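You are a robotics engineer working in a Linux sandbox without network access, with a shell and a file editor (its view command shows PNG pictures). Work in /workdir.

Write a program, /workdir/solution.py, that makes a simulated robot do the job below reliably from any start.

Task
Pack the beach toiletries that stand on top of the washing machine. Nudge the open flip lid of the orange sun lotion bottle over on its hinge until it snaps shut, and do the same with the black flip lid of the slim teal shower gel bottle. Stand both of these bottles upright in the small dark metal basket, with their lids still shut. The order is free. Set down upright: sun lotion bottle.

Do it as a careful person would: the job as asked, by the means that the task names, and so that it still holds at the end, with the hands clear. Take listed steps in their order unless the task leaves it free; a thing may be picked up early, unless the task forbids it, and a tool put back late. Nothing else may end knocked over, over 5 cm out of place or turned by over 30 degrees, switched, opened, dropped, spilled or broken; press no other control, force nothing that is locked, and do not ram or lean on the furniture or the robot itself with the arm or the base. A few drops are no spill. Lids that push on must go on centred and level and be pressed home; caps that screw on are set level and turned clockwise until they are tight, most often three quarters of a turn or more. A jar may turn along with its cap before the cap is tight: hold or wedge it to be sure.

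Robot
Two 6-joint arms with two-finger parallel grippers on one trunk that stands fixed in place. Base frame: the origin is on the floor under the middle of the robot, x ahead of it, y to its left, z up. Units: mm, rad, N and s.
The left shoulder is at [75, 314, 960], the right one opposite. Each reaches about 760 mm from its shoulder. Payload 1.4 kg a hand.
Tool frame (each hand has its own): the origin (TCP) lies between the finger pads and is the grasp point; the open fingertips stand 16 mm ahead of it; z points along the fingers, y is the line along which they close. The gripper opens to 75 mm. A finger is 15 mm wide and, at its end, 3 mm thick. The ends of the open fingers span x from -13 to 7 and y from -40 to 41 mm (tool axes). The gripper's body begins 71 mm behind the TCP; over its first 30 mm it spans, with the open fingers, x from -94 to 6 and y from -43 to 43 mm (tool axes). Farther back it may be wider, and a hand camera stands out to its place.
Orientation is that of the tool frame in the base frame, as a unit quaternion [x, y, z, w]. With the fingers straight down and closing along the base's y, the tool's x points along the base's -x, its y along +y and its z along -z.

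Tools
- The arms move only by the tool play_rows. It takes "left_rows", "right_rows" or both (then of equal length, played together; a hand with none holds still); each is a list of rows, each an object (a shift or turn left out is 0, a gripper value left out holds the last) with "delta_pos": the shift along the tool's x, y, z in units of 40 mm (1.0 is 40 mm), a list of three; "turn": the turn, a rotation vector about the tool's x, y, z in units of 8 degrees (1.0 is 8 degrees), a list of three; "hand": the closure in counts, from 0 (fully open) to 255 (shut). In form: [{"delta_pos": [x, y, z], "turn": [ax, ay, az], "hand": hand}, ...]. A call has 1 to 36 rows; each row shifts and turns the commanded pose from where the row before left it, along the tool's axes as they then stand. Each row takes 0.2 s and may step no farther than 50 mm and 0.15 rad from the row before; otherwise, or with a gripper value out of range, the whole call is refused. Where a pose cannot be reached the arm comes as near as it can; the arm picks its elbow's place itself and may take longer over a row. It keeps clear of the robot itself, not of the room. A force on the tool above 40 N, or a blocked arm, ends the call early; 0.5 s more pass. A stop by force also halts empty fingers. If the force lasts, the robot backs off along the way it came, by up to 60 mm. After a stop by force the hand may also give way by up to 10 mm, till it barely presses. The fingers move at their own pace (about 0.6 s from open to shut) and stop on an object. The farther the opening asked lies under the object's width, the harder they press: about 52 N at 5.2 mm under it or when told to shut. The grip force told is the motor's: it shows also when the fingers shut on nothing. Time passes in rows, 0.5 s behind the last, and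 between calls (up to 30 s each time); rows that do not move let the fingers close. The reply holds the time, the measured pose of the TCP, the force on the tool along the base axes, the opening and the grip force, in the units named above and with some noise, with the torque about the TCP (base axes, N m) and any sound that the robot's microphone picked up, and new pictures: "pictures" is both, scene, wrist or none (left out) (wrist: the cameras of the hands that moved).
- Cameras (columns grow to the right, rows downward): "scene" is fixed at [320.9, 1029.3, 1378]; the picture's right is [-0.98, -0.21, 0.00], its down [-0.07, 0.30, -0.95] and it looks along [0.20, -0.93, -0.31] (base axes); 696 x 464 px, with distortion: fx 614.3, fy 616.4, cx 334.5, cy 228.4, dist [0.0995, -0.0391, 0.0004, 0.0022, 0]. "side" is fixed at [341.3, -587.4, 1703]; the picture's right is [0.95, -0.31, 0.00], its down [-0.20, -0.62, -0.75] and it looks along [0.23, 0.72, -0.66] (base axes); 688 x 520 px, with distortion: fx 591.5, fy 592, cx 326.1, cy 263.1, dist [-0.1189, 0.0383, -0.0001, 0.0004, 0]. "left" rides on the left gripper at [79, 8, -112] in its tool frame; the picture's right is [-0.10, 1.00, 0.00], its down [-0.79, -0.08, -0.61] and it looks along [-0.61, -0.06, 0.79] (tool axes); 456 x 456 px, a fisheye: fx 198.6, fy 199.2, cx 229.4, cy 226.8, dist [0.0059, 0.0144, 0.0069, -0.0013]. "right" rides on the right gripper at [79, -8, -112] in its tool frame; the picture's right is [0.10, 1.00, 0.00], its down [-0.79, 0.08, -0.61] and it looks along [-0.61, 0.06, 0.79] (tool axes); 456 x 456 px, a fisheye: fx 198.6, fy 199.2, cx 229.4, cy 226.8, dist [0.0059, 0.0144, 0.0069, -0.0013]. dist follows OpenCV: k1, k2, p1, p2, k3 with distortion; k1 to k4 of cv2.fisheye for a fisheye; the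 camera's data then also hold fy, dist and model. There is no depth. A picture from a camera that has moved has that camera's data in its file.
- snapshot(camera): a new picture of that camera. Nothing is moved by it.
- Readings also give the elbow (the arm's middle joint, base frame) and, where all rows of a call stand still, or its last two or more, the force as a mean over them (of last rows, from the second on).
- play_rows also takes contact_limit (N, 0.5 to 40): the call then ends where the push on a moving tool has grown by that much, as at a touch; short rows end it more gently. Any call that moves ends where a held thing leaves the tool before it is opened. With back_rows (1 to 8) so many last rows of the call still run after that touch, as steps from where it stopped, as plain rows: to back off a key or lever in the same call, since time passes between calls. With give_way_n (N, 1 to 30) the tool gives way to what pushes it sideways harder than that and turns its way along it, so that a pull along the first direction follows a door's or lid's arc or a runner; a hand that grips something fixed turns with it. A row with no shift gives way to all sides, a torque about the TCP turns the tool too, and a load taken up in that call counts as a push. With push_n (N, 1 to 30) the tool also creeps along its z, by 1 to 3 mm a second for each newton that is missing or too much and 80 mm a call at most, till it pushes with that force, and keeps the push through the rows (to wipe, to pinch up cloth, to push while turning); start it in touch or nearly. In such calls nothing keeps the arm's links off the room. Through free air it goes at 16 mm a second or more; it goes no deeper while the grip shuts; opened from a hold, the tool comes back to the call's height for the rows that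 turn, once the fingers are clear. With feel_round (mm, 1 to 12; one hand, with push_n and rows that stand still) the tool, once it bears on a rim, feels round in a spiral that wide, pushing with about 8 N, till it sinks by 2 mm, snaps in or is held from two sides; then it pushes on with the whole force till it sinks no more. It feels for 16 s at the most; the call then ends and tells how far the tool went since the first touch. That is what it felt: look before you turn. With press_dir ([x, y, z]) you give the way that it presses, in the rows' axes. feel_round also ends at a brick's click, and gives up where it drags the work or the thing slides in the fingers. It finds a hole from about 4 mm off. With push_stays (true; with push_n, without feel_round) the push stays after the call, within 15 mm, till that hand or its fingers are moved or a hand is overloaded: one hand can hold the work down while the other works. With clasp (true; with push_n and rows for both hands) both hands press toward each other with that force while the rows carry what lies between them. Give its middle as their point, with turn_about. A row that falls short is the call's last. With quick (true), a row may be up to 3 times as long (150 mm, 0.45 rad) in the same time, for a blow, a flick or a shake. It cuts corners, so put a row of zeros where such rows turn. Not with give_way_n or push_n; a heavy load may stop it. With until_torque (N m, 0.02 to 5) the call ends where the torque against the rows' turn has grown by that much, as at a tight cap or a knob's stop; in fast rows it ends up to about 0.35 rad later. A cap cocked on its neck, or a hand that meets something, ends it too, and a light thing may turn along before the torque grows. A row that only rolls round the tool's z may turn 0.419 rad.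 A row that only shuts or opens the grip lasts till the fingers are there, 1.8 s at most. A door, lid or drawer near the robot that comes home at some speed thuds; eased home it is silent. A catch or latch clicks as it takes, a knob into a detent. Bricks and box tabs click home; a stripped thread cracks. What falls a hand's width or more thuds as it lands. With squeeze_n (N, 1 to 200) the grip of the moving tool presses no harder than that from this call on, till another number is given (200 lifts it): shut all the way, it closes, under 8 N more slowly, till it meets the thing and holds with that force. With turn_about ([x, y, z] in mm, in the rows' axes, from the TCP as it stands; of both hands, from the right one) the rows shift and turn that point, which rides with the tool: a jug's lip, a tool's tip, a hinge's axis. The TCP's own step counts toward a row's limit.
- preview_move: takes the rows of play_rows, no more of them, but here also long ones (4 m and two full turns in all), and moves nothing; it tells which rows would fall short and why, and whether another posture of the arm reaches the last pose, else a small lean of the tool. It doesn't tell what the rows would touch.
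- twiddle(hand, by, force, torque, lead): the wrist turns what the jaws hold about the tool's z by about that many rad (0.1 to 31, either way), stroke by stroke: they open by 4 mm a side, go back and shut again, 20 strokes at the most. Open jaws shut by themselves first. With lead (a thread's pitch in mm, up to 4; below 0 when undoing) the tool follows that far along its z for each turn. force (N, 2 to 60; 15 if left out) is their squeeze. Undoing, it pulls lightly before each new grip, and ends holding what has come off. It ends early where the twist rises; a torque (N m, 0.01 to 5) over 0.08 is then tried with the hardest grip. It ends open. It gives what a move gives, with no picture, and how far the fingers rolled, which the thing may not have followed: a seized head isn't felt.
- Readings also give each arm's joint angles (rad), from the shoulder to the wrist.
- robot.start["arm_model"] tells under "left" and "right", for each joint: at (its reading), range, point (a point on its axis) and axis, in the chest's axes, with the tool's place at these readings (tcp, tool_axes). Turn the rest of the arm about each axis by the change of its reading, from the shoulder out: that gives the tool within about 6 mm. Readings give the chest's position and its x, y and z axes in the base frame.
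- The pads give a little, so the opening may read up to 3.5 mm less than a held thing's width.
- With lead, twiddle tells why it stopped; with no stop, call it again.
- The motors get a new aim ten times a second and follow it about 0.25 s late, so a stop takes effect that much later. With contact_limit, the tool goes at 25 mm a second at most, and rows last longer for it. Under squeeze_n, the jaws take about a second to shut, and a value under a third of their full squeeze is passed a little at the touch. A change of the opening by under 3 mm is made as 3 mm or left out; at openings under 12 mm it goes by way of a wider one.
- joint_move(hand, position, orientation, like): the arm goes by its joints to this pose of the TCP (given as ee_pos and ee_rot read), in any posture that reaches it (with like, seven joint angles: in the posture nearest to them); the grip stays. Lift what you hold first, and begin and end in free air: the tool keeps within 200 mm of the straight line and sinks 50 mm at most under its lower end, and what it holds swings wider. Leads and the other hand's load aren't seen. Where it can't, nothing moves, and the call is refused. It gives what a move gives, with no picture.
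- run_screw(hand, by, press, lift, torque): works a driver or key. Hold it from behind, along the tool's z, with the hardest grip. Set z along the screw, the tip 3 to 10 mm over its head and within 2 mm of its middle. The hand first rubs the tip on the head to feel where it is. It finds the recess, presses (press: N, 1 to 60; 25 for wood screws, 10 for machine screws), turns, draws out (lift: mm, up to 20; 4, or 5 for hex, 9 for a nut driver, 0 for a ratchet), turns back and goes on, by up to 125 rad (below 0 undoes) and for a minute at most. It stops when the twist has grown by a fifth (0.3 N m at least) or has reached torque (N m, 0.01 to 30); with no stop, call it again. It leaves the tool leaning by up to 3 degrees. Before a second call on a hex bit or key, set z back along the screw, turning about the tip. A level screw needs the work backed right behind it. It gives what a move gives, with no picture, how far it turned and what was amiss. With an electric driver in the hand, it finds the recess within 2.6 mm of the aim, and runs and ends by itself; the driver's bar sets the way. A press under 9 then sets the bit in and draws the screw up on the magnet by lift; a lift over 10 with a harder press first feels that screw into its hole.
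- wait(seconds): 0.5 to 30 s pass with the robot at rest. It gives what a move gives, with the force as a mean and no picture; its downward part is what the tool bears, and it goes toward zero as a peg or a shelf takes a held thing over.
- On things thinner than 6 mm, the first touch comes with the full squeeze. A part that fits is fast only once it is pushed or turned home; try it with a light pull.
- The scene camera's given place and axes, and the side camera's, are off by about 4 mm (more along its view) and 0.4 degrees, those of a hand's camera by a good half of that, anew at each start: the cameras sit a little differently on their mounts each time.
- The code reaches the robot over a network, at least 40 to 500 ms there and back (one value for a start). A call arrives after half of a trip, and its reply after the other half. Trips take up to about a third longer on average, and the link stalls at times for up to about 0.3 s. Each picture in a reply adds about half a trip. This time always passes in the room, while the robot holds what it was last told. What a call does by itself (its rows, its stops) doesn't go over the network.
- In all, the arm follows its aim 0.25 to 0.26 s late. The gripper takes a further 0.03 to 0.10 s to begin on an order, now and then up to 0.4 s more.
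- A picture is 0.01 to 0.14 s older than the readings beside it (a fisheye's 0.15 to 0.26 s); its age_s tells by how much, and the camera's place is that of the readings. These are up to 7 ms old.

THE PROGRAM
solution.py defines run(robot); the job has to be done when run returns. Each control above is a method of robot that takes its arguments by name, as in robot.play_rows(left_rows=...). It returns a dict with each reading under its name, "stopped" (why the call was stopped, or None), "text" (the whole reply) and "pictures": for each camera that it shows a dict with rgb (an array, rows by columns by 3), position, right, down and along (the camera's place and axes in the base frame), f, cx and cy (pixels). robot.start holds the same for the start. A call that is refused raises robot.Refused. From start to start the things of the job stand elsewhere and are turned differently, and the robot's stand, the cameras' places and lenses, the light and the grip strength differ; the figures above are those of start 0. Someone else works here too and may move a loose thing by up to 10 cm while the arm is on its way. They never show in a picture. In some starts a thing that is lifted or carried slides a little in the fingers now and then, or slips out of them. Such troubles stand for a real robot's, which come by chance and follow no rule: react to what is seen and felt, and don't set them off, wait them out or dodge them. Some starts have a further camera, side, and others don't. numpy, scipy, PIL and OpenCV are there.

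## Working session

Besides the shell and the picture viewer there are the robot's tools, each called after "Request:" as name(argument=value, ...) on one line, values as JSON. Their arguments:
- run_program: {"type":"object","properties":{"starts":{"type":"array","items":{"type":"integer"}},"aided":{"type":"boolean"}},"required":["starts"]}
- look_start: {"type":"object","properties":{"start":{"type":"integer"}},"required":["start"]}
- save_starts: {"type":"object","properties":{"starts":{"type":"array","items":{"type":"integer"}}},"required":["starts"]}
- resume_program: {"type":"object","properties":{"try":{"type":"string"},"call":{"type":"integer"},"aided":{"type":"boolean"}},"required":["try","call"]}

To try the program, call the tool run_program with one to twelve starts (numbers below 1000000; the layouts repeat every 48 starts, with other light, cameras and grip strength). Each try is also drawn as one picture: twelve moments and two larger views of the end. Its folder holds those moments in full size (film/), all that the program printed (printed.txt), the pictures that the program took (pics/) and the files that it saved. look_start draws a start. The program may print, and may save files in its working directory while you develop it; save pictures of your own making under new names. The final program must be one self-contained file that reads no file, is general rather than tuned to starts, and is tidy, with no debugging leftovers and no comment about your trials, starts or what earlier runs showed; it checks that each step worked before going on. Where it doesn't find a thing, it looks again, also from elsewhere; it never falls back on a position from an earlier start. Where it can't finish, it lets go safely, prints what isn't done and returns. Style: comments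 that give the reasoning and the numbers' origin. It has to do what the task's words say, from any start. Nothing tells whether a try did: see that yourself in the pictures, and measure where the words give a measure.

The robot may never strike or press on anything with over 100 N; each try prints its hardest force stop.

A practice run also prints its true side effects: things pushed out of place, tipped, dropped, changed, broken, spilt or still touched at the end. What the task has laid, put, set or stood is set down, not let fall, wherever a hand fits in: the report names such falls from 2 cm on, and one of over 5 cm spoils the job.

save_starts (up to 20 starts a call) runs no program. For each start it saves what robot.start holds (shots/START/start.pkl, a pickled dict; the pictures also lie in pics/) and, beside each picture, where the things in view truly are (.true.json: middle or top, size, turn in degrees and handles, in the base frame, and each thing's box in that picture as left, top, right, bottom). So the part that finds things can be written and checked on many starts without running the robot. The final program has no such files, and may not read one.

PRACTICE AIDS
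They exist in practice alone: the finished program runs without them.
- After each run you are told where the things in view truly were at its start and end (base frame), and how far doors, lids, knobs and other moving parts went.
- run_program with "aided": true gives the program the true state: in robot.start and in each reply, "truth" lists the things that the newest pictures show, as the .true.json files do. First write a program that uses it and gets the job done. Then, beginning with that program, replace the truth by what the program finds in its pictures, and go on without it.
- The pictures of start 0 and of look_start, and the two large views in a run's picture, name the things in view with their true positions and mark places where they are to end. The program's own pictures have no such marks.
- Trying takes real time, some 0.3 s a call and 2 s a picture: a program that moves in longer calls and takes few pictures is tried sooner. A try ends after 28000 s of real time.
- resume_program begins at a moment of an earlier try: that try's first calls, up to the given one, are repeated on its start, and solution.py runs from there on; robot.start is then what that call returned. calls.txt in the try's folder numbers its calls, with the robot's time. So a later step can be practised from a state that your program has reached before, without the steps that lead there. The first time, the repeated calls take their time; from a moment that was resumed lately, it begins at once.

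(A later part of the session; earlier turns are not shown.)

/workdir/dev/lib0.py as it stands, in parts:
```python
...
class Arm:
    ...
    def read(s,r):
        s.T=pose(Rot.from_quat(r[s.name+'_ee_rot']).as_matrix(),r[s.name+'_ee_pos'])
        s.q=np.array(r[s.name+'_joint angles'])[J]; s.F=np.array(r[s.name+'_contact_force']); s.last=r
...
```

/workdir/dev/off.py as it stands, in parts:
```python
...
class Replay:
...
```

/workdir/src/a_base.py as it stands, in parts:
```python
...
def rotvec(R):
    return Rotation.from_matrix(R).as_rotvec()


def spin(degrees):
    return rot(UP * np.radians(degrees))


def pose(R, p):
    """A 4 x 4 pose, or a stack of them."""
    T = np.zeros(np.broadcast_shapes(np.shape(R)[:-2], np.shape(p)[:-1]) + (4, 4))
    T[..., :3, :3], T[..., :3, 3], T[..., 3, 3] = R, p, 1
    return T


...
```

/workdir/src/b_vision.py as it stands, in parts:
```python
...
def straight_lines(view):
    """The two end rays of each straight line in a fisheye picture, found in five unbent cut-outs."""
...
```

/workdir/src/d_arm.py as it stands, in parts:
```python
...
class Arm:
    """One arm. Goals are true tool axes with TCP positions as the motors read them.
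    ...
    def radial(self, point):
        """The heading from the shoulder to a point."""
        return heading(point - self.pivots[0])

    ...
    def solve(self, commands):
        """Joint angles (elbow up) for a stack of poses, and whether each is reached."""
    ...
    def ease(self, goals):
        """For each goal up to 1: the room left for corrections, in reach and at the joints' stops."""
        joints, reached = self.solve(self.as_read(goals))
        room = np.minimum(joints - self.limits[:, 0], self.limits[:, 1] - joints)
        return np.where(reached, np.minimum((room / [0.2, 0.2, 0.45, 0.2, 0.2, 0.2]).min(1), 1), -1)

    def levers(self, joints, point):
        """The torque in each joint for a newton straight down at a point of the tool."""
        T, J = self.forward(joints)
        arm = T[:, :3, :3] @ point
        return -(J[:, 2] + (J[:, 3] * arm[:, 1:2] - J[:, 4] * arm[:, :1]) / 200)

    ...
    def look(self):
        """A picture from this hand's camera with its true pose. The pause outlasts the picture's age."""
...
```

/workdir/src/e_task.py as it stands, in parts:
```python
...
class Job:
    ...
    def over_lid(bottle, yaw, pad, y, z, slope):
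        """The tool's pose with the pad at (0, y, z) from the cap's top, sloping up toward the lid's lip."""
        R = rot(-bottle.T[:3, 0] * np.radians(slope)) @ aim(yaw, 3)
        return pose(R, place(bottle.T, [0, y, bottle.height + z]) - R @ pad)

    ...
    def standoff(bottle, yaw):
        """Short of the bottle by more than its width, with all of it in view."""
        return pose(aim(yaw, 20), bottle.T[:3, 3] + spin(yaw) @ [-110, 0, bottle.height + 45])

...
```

```bash
cd /workdir; cut -c1-210 runs/020_start1/detail.txt; grep -v survey runs/020_start3/detail.txt | cut -c1-200
```

```text
10 basket  [611.0, 6.0, 850.0] sh [0.72, 0.88, 0.82, 0.31] err [8.0, 7.0] yaw 0
10 survey sun [520.0, 205.0, 851.0] sh [0.66, 0.76, 0.77, 0.55] err [-1.0, 7.0, 1.0] yaw -2 lean 0.1 true tilt 0 foot 850.0 lid 80.0
10 survey sho [615.0, -281.0, 850.0] sh [0.71, 0.69, 0.74, 0.69] err [2.0, 5.0, 0.0] yaw -0 lean 0.2 true tilt 0 foot 850.0 lid 80.0
14 observe sun [520.0, 207.0, 855.0] sh [0.81] err [-1.0, 9.0, 5.0] yaw 1 lean 0.0 true tilt 0 foot 850.0 lid 80.0 dbg0 lidm [0.5, 0.22, 0.11, 0.06]
14 press plan 0.96 113.39 55.0 -28.0
19 observe sun [519.0, 200.0, 857.0] sh [0.67] err [-2.0, 2.0, 6.0] yaw 2 lean 0.1 true tilt 0 foot 850.0 lid 80.0 dbg1 lidm [0.31, 0.06, 0.06, 0.15]
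28 press 2 [0.0, 0.0, 0.0, 0.0, 0.0, 0.0] [-0.0, 0.01, -0.01, -0.0, -0.01, -0.0]
29 press 2 [-1.0, 0.8, 4.3, -0.89, -3.06, 1.02] [-0.0, 0.01, 0.01, 0.01, -0.0, -0.01]
30 press 2 [-0.9, 1.7, 4.7, -0.56, -2.3, 1.72] [-0.0, 0.02, 0.02, 0.03, -0.01, -0.01]
31 press 1 [-1.6, 0.8, 5.2, -1.12, -1.61, 1.87] [-0.0, 0.03, 0.02, 0.06, -0.01, 0.0]
32 press 5 [-1.5, 0.8, 5.4, -0.87, -1.52, 1.6] [-0.0, 0.04, 0.03, 0.07, -0.01, 0.0]
33 press 9 [-1.3, 0.7, 5.5, -0.66, -0.54, 0.93] [-0.0, 0.04, 0.03, 0.08, -0.01, 0.01]
34 press 13 [-0.7, 1.0, 5.5, 0.05, -0.88, 0.39] [-0.0, 0.04, 0.03, 0.07, -0.01, 0.0]
35 press 17 [-0.8, 0.2, 5.2, -0.73, -1.18, 0.69] [-0.0, 0.03, 0.04, 0.06, -0.01, 0.01]
36 press 21 [-0.1, 2.0, 5.0, 0.08, 0.67, 0.97] [-0.0, 0.03, 0.03, 0.08, -0.01, 0.01]
37 press 26 [0.2, 0.1, 5.0, 0.85, 0.94, -0.05] [-0.0, 0.04, 0.03, 0.07, -0.01, 0.0]
38 press 32 [2.7, -1.1, 7.7, -1.44, -3.28, 0.51] [-0.0, 0.04, 0.02, 0.05, -0.01, 0.0]
42 observe sun [519.0, 202.0, 855.0] sh [0.84] err [-1.0, 4.0, 5.0] yaw 3 lean 0.1 true tilt 0 foot 850.0 lid -0.0 dbg2 lidm [0.16, 0.06, 0.31, 0.21]
47 observe sho [609.0, -286.0, 851.0] sh [0.68] err [-4.0, -0.0, 0.0] yaw -1 lean 0.1 true tilt 0 foot 850.0 lid 80.0 dbg3 lidm [0.56, 0.1, 0.08, 0.11]
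47 press plan 1.0 132.03 -55.0 -28.0
51 observe sho [606.0, -291.0, 856.0] sh [0.41] err [-7.0, -5.0, 6.0] yaw -2 lean 0.1 true tilt 0 foot 850.0 lid 80.0 dbg4 lidm [0.2, 0.18, 0.08, 0.07]
62 press 2 [0.0, 0.0, 0.0, 0.0, 0.0, 0.0] [0.0, -0.01, 0.01, 0.01, 0.0, 0.0]
63 press 2 [0.2, -0.6, 1.4, 0.41, -0.48, -0.63] [0.0, 0.0, 0.01, 0.04, 0.0, 0.01]
64 press 2 [0.5, -0.8, 2.3, -0.35, -0.12, -0.4] [0.0, 0.01, 0.02, 0.07, 0.0, -0.0]
65 press 1 [0.8, -0.4, 3.1, 0.25, -1.41, 0.21] [0.0, 0.03, 0.03, 0.09, -0.0, -0.0]
66 press 5 [0.8, -0.5, 3.6, 0.4, -1.77, -0.18] [0.0, 0.03, 0.03, 0.1, -0.0, -0.0]
67 press 9 [1.6, 0.9, 3.6, 0.89, -2.06, 0.34] [0.0, 0.04, 0.03, 0.1, -0.0, 0.0]
68 press 13 [2.6, 0.4, 5.4, 1.9, -5.09, 0.26] [0.0, 0.04, 0.03, 0.08, -0.0, 0.0]
72 observe sho [605.0, -288.0, 858.0] sh [0.38] err [-8.0, -2.0, 8.0] yaw -3 lean 0.1 true tilt 0 foot 850.0 lid -0.0 dbg5 lidm [0.14, 0.09, 0.16, 0.23]
81 basket  [610.0, 5.0, 851.0] sh [0.78, 0.92, 0.83, 0.36] err [7.0, 6.0] yaw 0
81 survey sun [519.0, 205.0, 851.0] sh [0.69, 0.82, 0.68, 0.6] err [-1.0, 7.0, 1.0] yaw 178 lean 0.2 true tilt 0 foot 850.0 lid -0.0
81 survey sho [614.0, -281.0, 851.0] sh [0.65, 0.8, 0.77, 0.78] err [1.0, 5.0, 0.0] yaw -1 lean 0.2 true tilt 0 foot 850.0 lid -0.0
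81 grasp plan 0.76 -40.0 8 48.42
85 observe sun [513.0, 204.0, 856.0] sh [0.65] err [-7.0, 6.0, 5.0] yaw 179 lean 0.2 true tilt 0 foot 850.0 lid -0.0 dbg6 lidm [0.3, 0.26, 0.47, 0.49]
92 observe sun [513.0, 203.0, 857.0] sh [0.64] err [-7.0, 5.0, 7.0] yaw 180 lean 0.2 true tilt 0 foot 850.0 lid -0.0 dbg7 lidm [0.11, 0.13, 0.2, 0.82]
98 observe sun [513.0, 202.0, 857.0] sh [0.47] err [-7.0, 4.0, 7.0] yaw 180 lean 0.2 true tilt 0 foot 850.0 lid -0.0 dbg8 lidm [0.0, 0.15, 0.44, 0.42]
99 gripped 42.1
101 hold sun [519.0, 202.0, 855.0] sh [0.52] err [-5.0, 1.0, 5.0] yaw 175 lean 0.3 true tilt 0 foot 850.0 lid -0.0 dbg9 lidm [0.01, 0.04, 0.33, 0.35]
106 hold sun [521.0, 203.0, 904.0] sh [0.63] err [-4.0, -1.0, 5.0] yaw 176 lean 0.5 true tilt 0 foot 899.0 lid -0.0 dbg10 lidm [0.01, 0.05, 0.2, 0.1]
106 place plan 1.00 [598.0, -32.0, 963.0] yaw 12
117 hold sun [594.0, -29.0, 903.0] sh [0.56] err [2.0, 2.0, 4.0] yaw 175 lean 0.1 true tilt 4 foot 897.0 lid -0.0 dbg11 lidm [0.01, 0.05, 0.03, 0.09]
121 lower 8.3 foot 858.0 tilt 4
122 lower 4.4 foot 854.0 tilt 4
123 lower 3.5 foot 853.0 tilt 3
124 lower 3.3 foot 853.0 tilt 3
125 lower 3.3 foot 854.0 tilt 2
131 observe sun [597.0, -27.0, 861.0] sh [0.51] err [2.0, 0.0, 7.0] yaw 177 lean 0.2 true tilt 0 foot 854.0 lid -0.0 dbg12 lidm [0.09, 0.22, 0.23, 0.08]
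138 basket  [605.0, -11.0, 848.0] sh [0.81, 0.78, 0.34, 0.2] err [2.0, -10.0] yaw 0
138 survey sun [594.0, -22.0, 854.0] sh [0.57, 0.69, 0.68, 0.41] err [-0.0, 5.0, -1.0] yaw -0 lean 0.1 true tilt 0 foot 854.0 lid -0.0
138 survey sho [615.0, -281.0, 851.0] sh [0.73, 0.75, 0.76, 0.74] err [1.0, 5.0, 0.0] yaw -0 lean 0.1 true tilt 0 foot 850.0 lid -0.0
138 grasp plan 0.44 -60.0 20 23.31
142 observe sho [608.0, -287.0, 849.0] sh [0.62] err [-5.0, -1.0, -1.0] yaw -2 lean 0.1 true tilt 0 foot 850.0 lid -0.0 dbg13 lidm [0.11, 0.17, 0.43, 0.38]
146 observe sho [610.0, -288.0, 852.0] sh [0.61] err [-3.0, -2.0, 2.0] yaw -2 lean 0.1 true tilt 0 foot 850.0 lid -0.0 dbg14 lidm [0.05, 0.17, 0.55, 0.4]
158 observe sho [608.0, -287.0, 854.0] sh [0.48] err [-4.0, -1.0, 4.0] yaw -2 lean 0.2 true tilt 0 foot 850.0 lid -0.0 dbg15 lidm [0.0, 0.0, 0.0, 0.0]
164 gripped 31.7
166 hold sho [605.0, -286.0, 858.0] sh [0.48] err [-6.0, 3.0, 7.0] yaw 0 lean 0.9 true tilt 0 foot 850.0 lid -0.0 dbg16 lidm [0.0, 0.0, 0.0, 0.0]
174 hold sho [605.0, -286.0, 907.0] sh [0.53] err [-6.0, 1.0, 7.0] yaw 2 lean 0.1 true tilt 1 foot 899.0 lid -0.0 dbg17 lidm [0.04, 0.0, 0.05, 0.0]
174 place plan 0.68 [591.0, 58.0, 974.0] yaw 8
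186 hold sho [579.0, 54.0, 917.0] sh [0.39] err [-3.0, -1.0, 15.0] yaw 3 lean 2.4 true tilt 1 foot 901.0 lid -0.0 dbg18 lidm [0.0, 0.0, 0.14, 0.0]
196 lower 17.6 foot 854.0 tilt 2
197 lower 17.6 foot 854.0 tilt 2
198 lower 17.6 foot 854.0 tilt 2
199 lower 17.2 foot 854.0 tilt 2
205 observe sho [591.0, 58.0, 869.0] sh [0.28] err [-1.0, 4.0, 15.0] yaw 2 lean 0.1 true tilt 0 foot 854.0 lid -0.0 dbg19 lidm [0.23, 0.05, 0.81, 0.24]
10 basket  [593.0, 94.0, 844.0] sh [0.92, 0.67, 0.57, 0.67] err [6.0, -5.0] yaw -1
14 observe sun [565.0, 299.0, 855.0] sh [0.65] err [3.0, 4.0, 5.0] yaw 0 lean 0.3 true tilt 0 foot 850.0 lid 80.0 dbg0 lidm [0.5, 0.18, 0.07, 0.1]
14 press plan 1.0 115.45 55.0 -28.0
19 observe sun [563.0, 296.0, 852.0] sh [0.76] err [1.0, 2.0, 2.0] yaw 1 lean 0.0 true tilt 0 foot 850.0 lid 80.0 dbg1 lidm [0.34, 0.1, 0.07, 0.04]
29 press 2 [0.0, 0.0, 0.0, 0.0, 0.0, 0.0] [0.0, 0.01, -0.01, -0.01, 0.0, -0.01]
30 press 2 [-0.1, 0.4, 2.8, -1.6, -3.03, 0.74] [0.0, 0.02, 0.0, 0.02, -0.0, -0.0]
31 press 2 [-0.4, 0.7, 3.2, -1.44, -3.28, 1.37] [0.0, 0.03, 0.01, 0.04, -0.0, 0.0]
32 press 1 [-0.3, -0.3, 4.1, -1.34, -3.54, 0.73] [0.0, 0.04, 0.03, 0.05, -0.01, 0.0]
33 press 5 [-0.3, 0.9, 4.1, -0.99, -2.41, 0.32] [0.0, 0.05, 0.03, 0.06, -0.01, 0.0]
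34 press 9 [-0.3, 0.9, 3.9, 0.5, 0.26, -0.03] [0.0, 0.04, 0.03, 0.06, -0.01, -0.0]
35 press 13 [-0.2, 1.1, 4.0, 0.75, 1.02, -0.04] [-0.0, 0.04, 0.03, 0.07, -0.02, -0.0]
36 press 17 [-0.4, -0.7, 4.0, 0.22, 0.77, -0.52] [0.0, 0.04, 0.03, 0.07, -0.01, -0.0]
37 press 21 [-0.3, -0.1, 4.1, -0.25, -0.76, 0.02] [0.0, 0.04, 0.03, 0.06, -0.01, -0.0]
38 press 26 [-0.2, 0.4, 3.9, 0.89, 1.4, 0.33] [0.0, 0.04, 0.03, 0.07, -0.02, -0.01]
43 observe sun [563.0, 299.0, 857.0] sh [0.41] err [2.0, 5.0, 7.0] yaw 2 lean 0.1 true tilt 0 foot 850.0 lid -0.0 dbg2 lidm [0.13, 0.22, 0.13, 0.44]
48 observe sho [523.0, -118.0, 853.0] sh [0.67] err [6.0, -2.0, 3.0] yaw 1 lean 0.1 true tilt 0 foot 850.0 lid 80.0 dbg3 lidm [0.57, 0.1, 0.17, 0.22]
48 press plan 1.0 123.26 -55.0 -28.0
```

View /workdir/runs/020_start1/film.png

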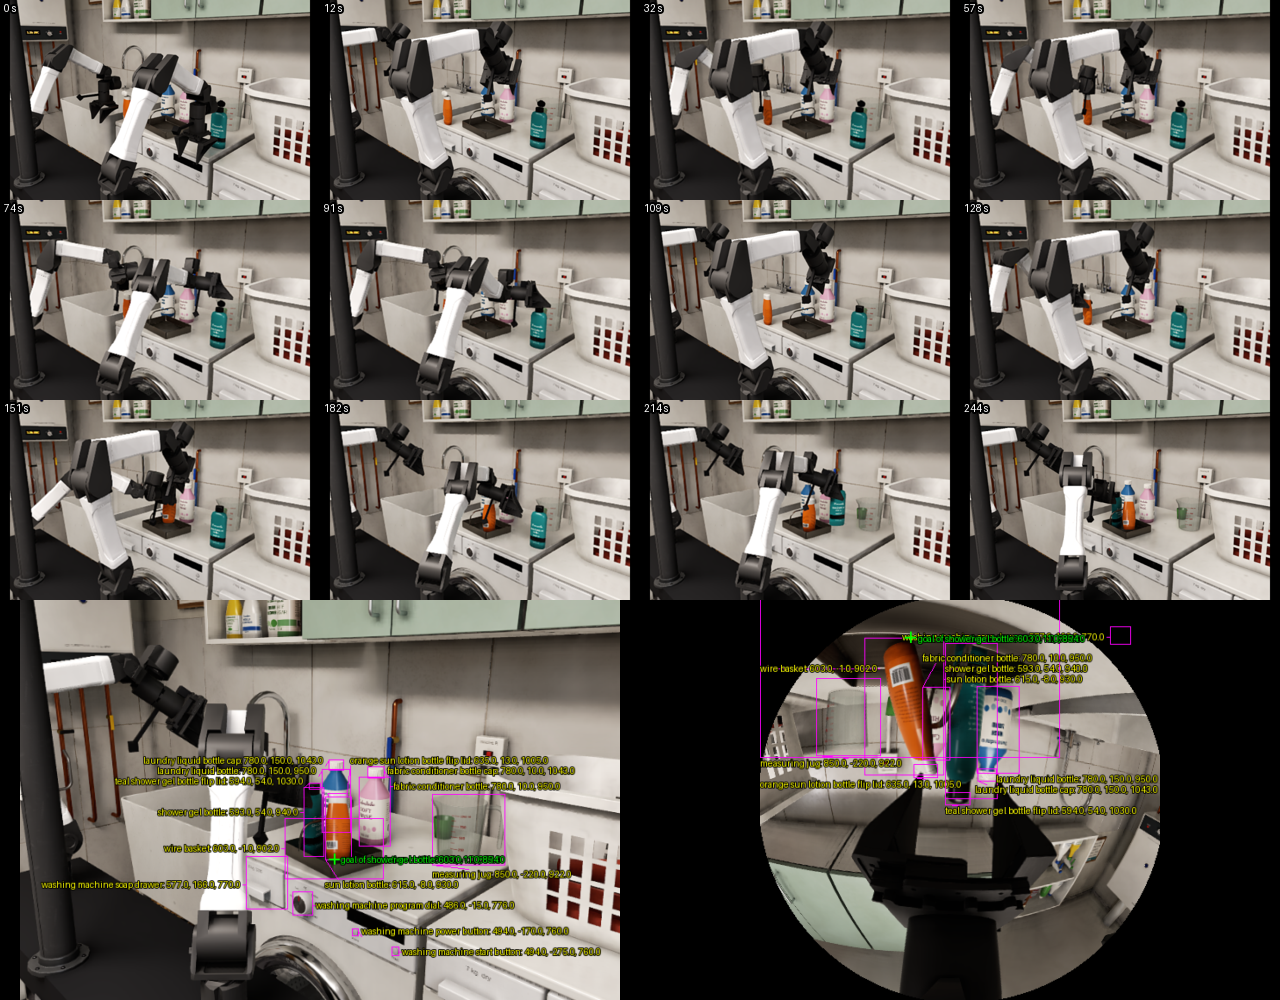

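```bash
cd /workdir; cat > dev/mont.py <<'E'
import sys,cv2,numpy as np,glob
d=sys.argv[1]; ids=[int(a) for a in sys.argv[2:]]
fs=[f'{d}/dbg{i:02d}.jpg' for i in ids] if ids else sorted(glob.glob(d+'/dbg*.jpg'))
ims=[]
for f in fs:
    im=cv2.imread(f); c=im[250:,170:742].copy(); c[:32,:400]=im[:32,:400]; ims.append(cv2.resize(c,None,fx=0.7,fy=0.7,interpolation=cv2.INTER_AREA))
n=min(4,len(ims))
while len(ims)%n: ims.append(ims[0]*0)
cv2.imwrite('/workdir/dev/m1.png',np.vstack([np.hstack(ims[i:i+n]) for i in range(0,len(ims),n)]))
E
python3 dev/mont.py runs/020_start1 4 5 8 10 11 12 14 15 17 18 19 2
```

```text
(no output)
```

View /workdir/dev/m1.png

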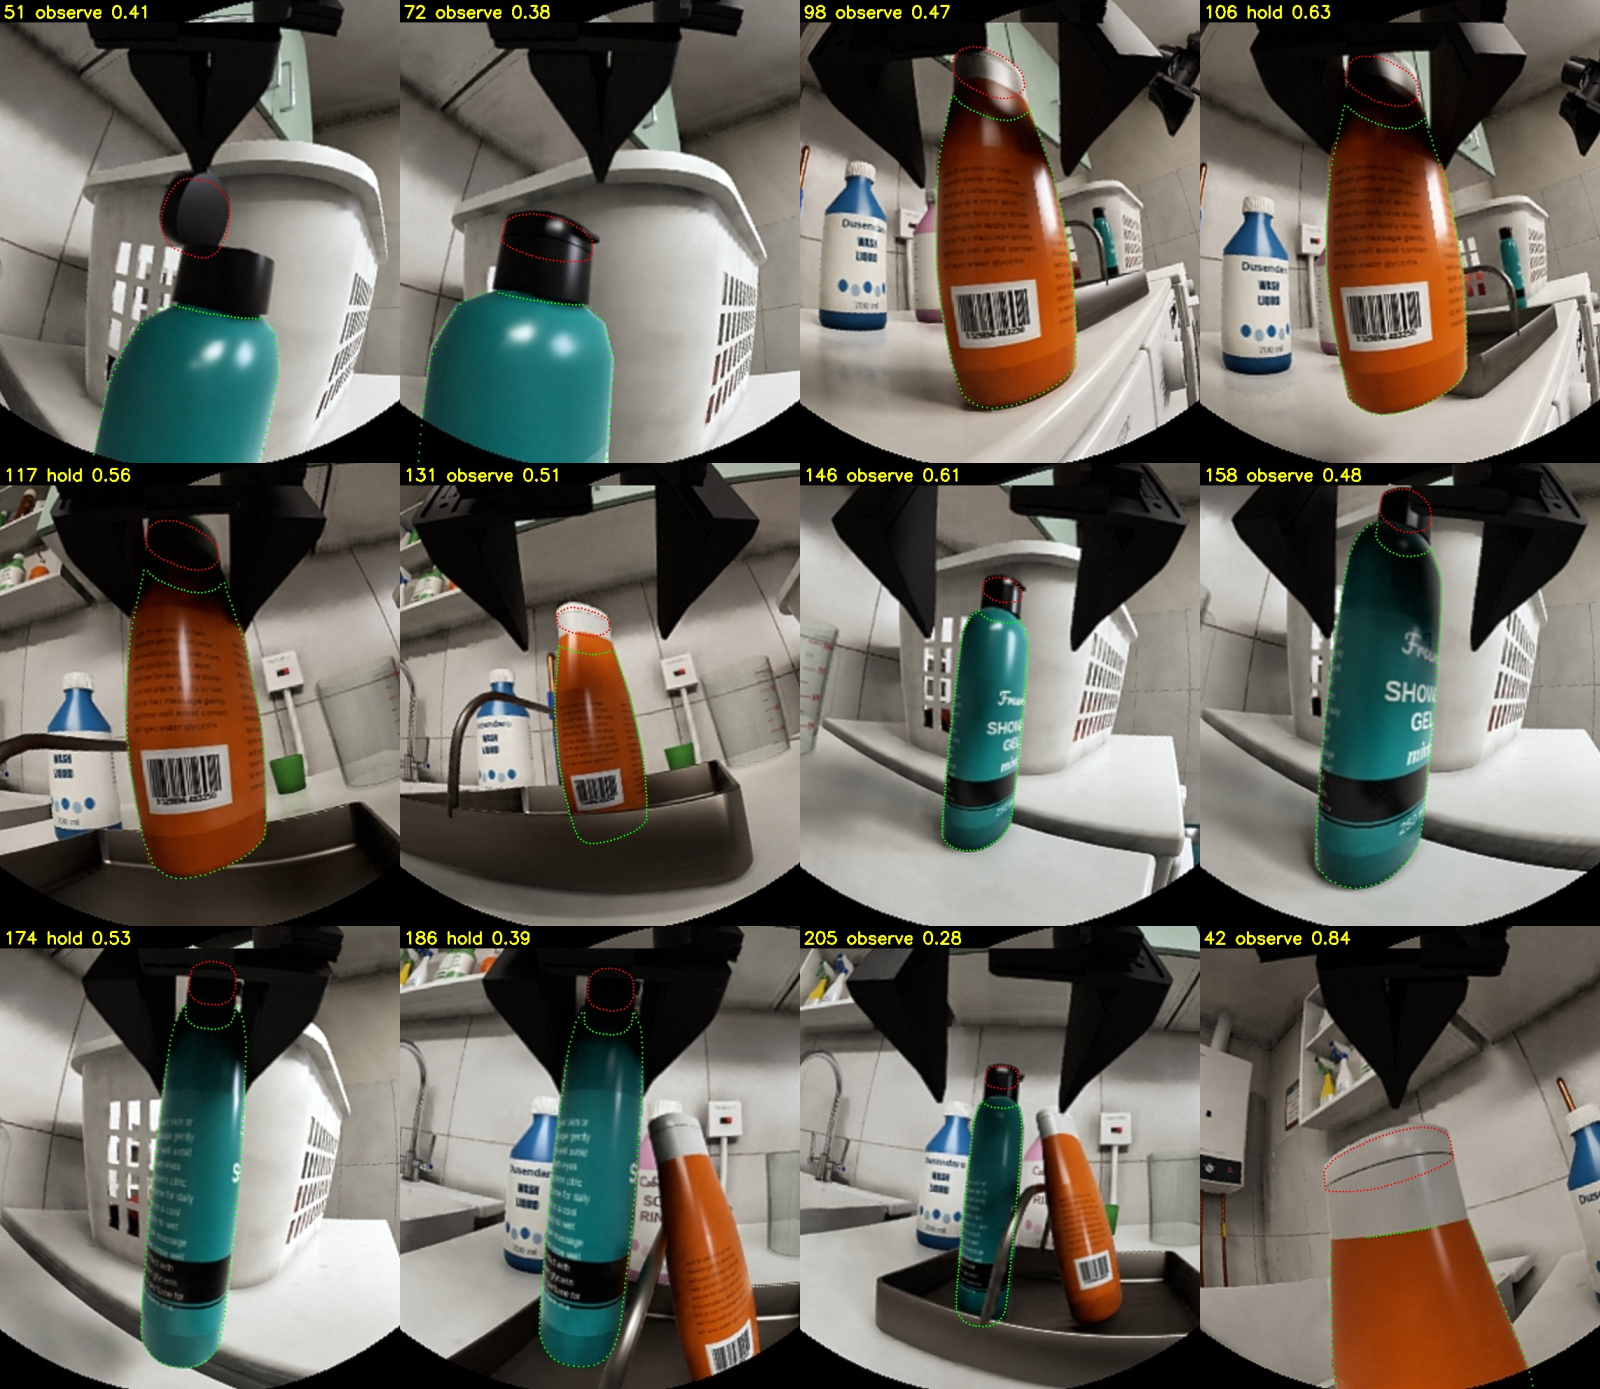

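```bash
cd /workdir/dev; cat >> off.py <<'E'
def load(run): return pickle.load(open(f'/workdir/runs/{run}/log.pkl','rb'))
def looks(log):
    """index and hand of every hand snapshot"""
    return [(i,k['camera']) for i,(n,k,r) in enumerate(log) if n=='snapshot' and k['camera'] in('left','right')]
def look_at(log,i,A):
    R=Replay(log); R.i=i-2; A.robot=R; return A.look()
E
cat > t11.py <<'E'
from off import *
np.set_printoptions(suppress=True,precision=1)
log=load(sys.argv[1]); arms={n:Arm(Replay(log),n) for n in('left','right')}
for i,h in looks(log):
    A=arms[h]; v=look_at(log,i,A); t=A.twist.copy()
    B=Arm(Replay(log),h); look_at(log,i,B)
    print(i,h,A.read[:3,3],'twist(base)',np.degrees(A.read[:3,:3]@rotvec(t)),'fresh',np.degrees(A.read[:3,:3]@rotvec(B.twist)),len(straight_lines(v)[0]))
E
python3 t11.py 020_start1
```

```text
6 left [ 400.5  259.5 1133.4] twist(base) [1.5 1.6 0.2] fresh [1.5 1.6 0.2] 316
8 right [ 399.2 -260.  1133.7] twist(base) [-1.4  2.8 -0. ] fresh [-1.4  2.8 -0. ] 317
14 left [ 474.8  303.8 1048.7] twist(base) [ 1.3  1.9 -0.6] fresh [ 1.3  1.9 -0.6] 350
19 left [ 522.5  230.5 1070.8] twist(base) [1.5 2.4 1.2] fresh [1.5 2.4 1.2] 203
42 left [ 555.   217.7 1058.7] twist(base) [2.2 2.4 0.9] fresh [2.2 2.4 0.9] 249
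47 right [ 547.1 -194.2 1069.2] twist(base) [-3.2  2.8  0.4] fresh [-3.3  2.8  0.4] 213
51 right [ 643.9 -306.1 1080. ] twist(base) [-1.9  3.9 -0.1] fresh [-1.9  3.9 -0.1] 251
72 right [ 609.1 -314.7 1085.2] twist(base) [-1.7  3.9 -0.7] fresh [-1.7  3.9 -0.7] 214
77 left [ 400.8  259.8 1135.5] twist(base) [1.4 1.5 0.2] fresh [1.4 1.5 0.2] 333
79 right [ 401.  -258.4 1131.8] twist(base) [-1.3  3.  -0.1] fresh [-1.3  3.1 -0.1] 341
85 left [451.7 293.8 977.5] twist(base) [0.1 1.5 0.9] fresh [0.1 1.5 0.9] 320
92 left [476.9 249.3 968.4] twist(base) [0.4 1.5 1.1] fresh [0.4 1.5 1.1] 331
98 left [516.9 197.5 962.3] twist(base) [0.8 1.6 1.3] fresh [0.8 1.6 1.3] 321
101 left [518.5 197.3 962.5] twist(base) [0.6 1.6 1.1] fresh [0.5 1.6 1.1] 321
106 left [ 520.2  197.8 1012.9] twist(base) [0.7 1.8 1.2] fresh [0.7 1.8 1.2] 291
117 left [ 597.5  -32.5 1012.1] twist(base) [-0.6  1.9  0.7] fresh [2.7 2.  0.6] 297
131 left [526.7 -47.4 977.6] twist(base) [2.8 1.1 1.1] fresh [2.9 1.1 1.1] 303
134 left [ 401.4  260.5 1135.1] twist(base) [1.4 1.7 0.1] fresh [1.4 1.7 0.1] 300
136 right [ 401.  -259.2 1134.9] twist(base) [-1.3  2.9 -0.2] fresh [-1.3  2.8 -0.2] 345
142 right [ 557.7 -191.4 1012.9] twist(base) [-3.1  2.9  0.4] fresh [-3.1  2.9  0.4] 204
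146 right [ 578.5 -240.   991.1] twist(base) [-2.8  3.2  0.5] fresh [-2.7  3.2  0.5] 226
158 right [ 612.8 -293.4  970.9] twist(base) [-2.1  3.5 -0.2] fresh [-2.1  3.5 -0.2] 231
166 right [ 612.3 -291.7  978.3] twist(base) [-2.1  3.4  0. ] fresh [-2.1  3.4  0. ] 245
174 right [ 612.4 -289.2 1028.4] twist(base) [-2.2  3.6  0.2] fresh [-2.2  3.6  0.2] 229
186 right [ 586.5   55.  1039.8] twist(base) [-3.9  2.1  0.1] fresh [-3.9  2.1  0.1] 309
205 right [ 519.9   46.9 1016.6] twist(base) [-4.2  1.8 -0.4] fresh [-4.2  1.8 -0.4] 314
```

```bash
cd /workdir/dev; cat > t12.py <<'E'
from off import *
np.set_printoptions(suppress=True,precision=2,linewidth=150)
log=load('020_start1'); J=Job(Replay(log)); A=J.arms[0]; b=J.bottles[0]
for x in (560,620,680):
  b.T=pose(spin(30),[x,250,850]); pad=np.array([7,0,-28.])
  for o in (-40,-50,-55,-60,-65,-70,-80):
    yaw=A.radial(b.T[:3,3])+o
    g=np.array([J.standoff(b,yaw),J.over_lid(b,yaw,pad,18,55,6),J.over_lid(b,yaw,pad,-12,8,-3)]); q,ok=A.solve(g)
    print(x,o,A.ease(g),q[2],A.levers(q,pad)[2].round())
E
python3 t12.py
```

```text
560 -40 [1. 1. 1.] [-0.08  0.38  1.92 -0.57  0.7  -0.14] [ -0. 479. 381. 158.  16.   1.]
560 -50 [1. 1. 1.] [-0.11  0.44  1.81 -0.46  0.5  -0.2 ] [ -0. 476. 363. 134.  26.   0.]
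560 -55 [1. 1. 1.] [-0.12  0.48  1.74 -0.37  0.4  -0.25] [ -0. 475. 353. 121.  33.  -0.]
560 -60 [-1.    0.91  1.  ] [-0.13  0.52  1.66 -0.25  0.31 -0.33] [ -0. 473. 343. 107.  43.  -0.]
560 -65 [-1.    0.47  0.94] [-0.14  0.56  1.55 -0.05  0.22 -0.47] [ -0. 473. 332.  91.  61.  -1.]
560 -70 [-1.   -1.    0.56] [-0.14  0.64  1.35  0.35  0.15 -0.75] [ -0. 472. 314.  66.  92.  -1.]
560 -80 [-1. -1. -1.] [-0.14  1.44  0.4   1.52  0.12 -2.04] [ -0. 508. 246.  -6. 129.  13.]
620 -40 [1. 1. 1.] [-0.07  0.59  1.61 -0.47  0.72 -0.13] [ -0. 540. 395. 160.  15.   1.]
620 -50 [1. 1. 1.] [-0.1   0.65  1.48 -0.35  0.52 -0.19] [ -0. 537. 377. 137.  24.   0.]
620 -55 [1. 1. 1.] [-0.11  0.69  1.4  -0.26  0.43 -0.23] [ -0. 536. 367. 125.  31.  -0.]
620 -60 [-1.  1.  1.] [-0.12  0.74  1.3  -0.14  0.33 -0.3 ] [ -0. 535. 357. 111.  40.  -0.]
620 -65 [-1.    0.64  1.  ] [-0.12  0.8   1.16  0.05  0.25 -0.42] [ -0. 534. 345.  96.  55.  -0.]
620 -70 [-1.    0.23  0.66] [-0.13  0.9   0.93  0.41  0.17 -0.64] [ -0. 534. 327.  75.  81.  -1.]
620 -80 [-1. -1. -1.] [-0.13  1.53  0.4   1.52  0.11 -1.84] [ -0. 486. 222. -29. 126.  -2.]
680 -40 [1. 1. 1.] [-0.06  0.82  1.21 -0.31  0.74 -0.13] [ -0. 601. 409. 162.  15.   1.]
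680 -50 [0.96 1.   1.  ] [-0.09  0.91  1.03 -0.16  0.54 -0.18] [ -0. 598. 390. 140.  23.   0.]
680 -55 [-1.  1.  1.] [-0.1   0.97  0.9  -0.06  0.45 -0.22] [ -0. 597. 379. 128.  29.   0.]
680 -60 [-1.    1.    0.77] [-0.1   1.06  0.73  0.09  0.35 -0.28] [ -0. 596. 367. 114.  37.  -0.]
680 -65 [-1.    0.78 -1.  ] [-0.11  1.24  0.4   0.4   0.27 -0.38] [ -0. 592. 343.  94.  57.  -3.]
680 -70 [-1.    0.36 -1.  ] [-0.11  1.13  0.44  0.6   0.19 -0.58] [ -0. 564. 325.  80.  74.  -1.]
680 -80 [-1. -1. -1.] [-0.11  1.73  0.4   1.52  0.11 -1.59] [ -0. 434. 173. -67. 116. -24.]
```

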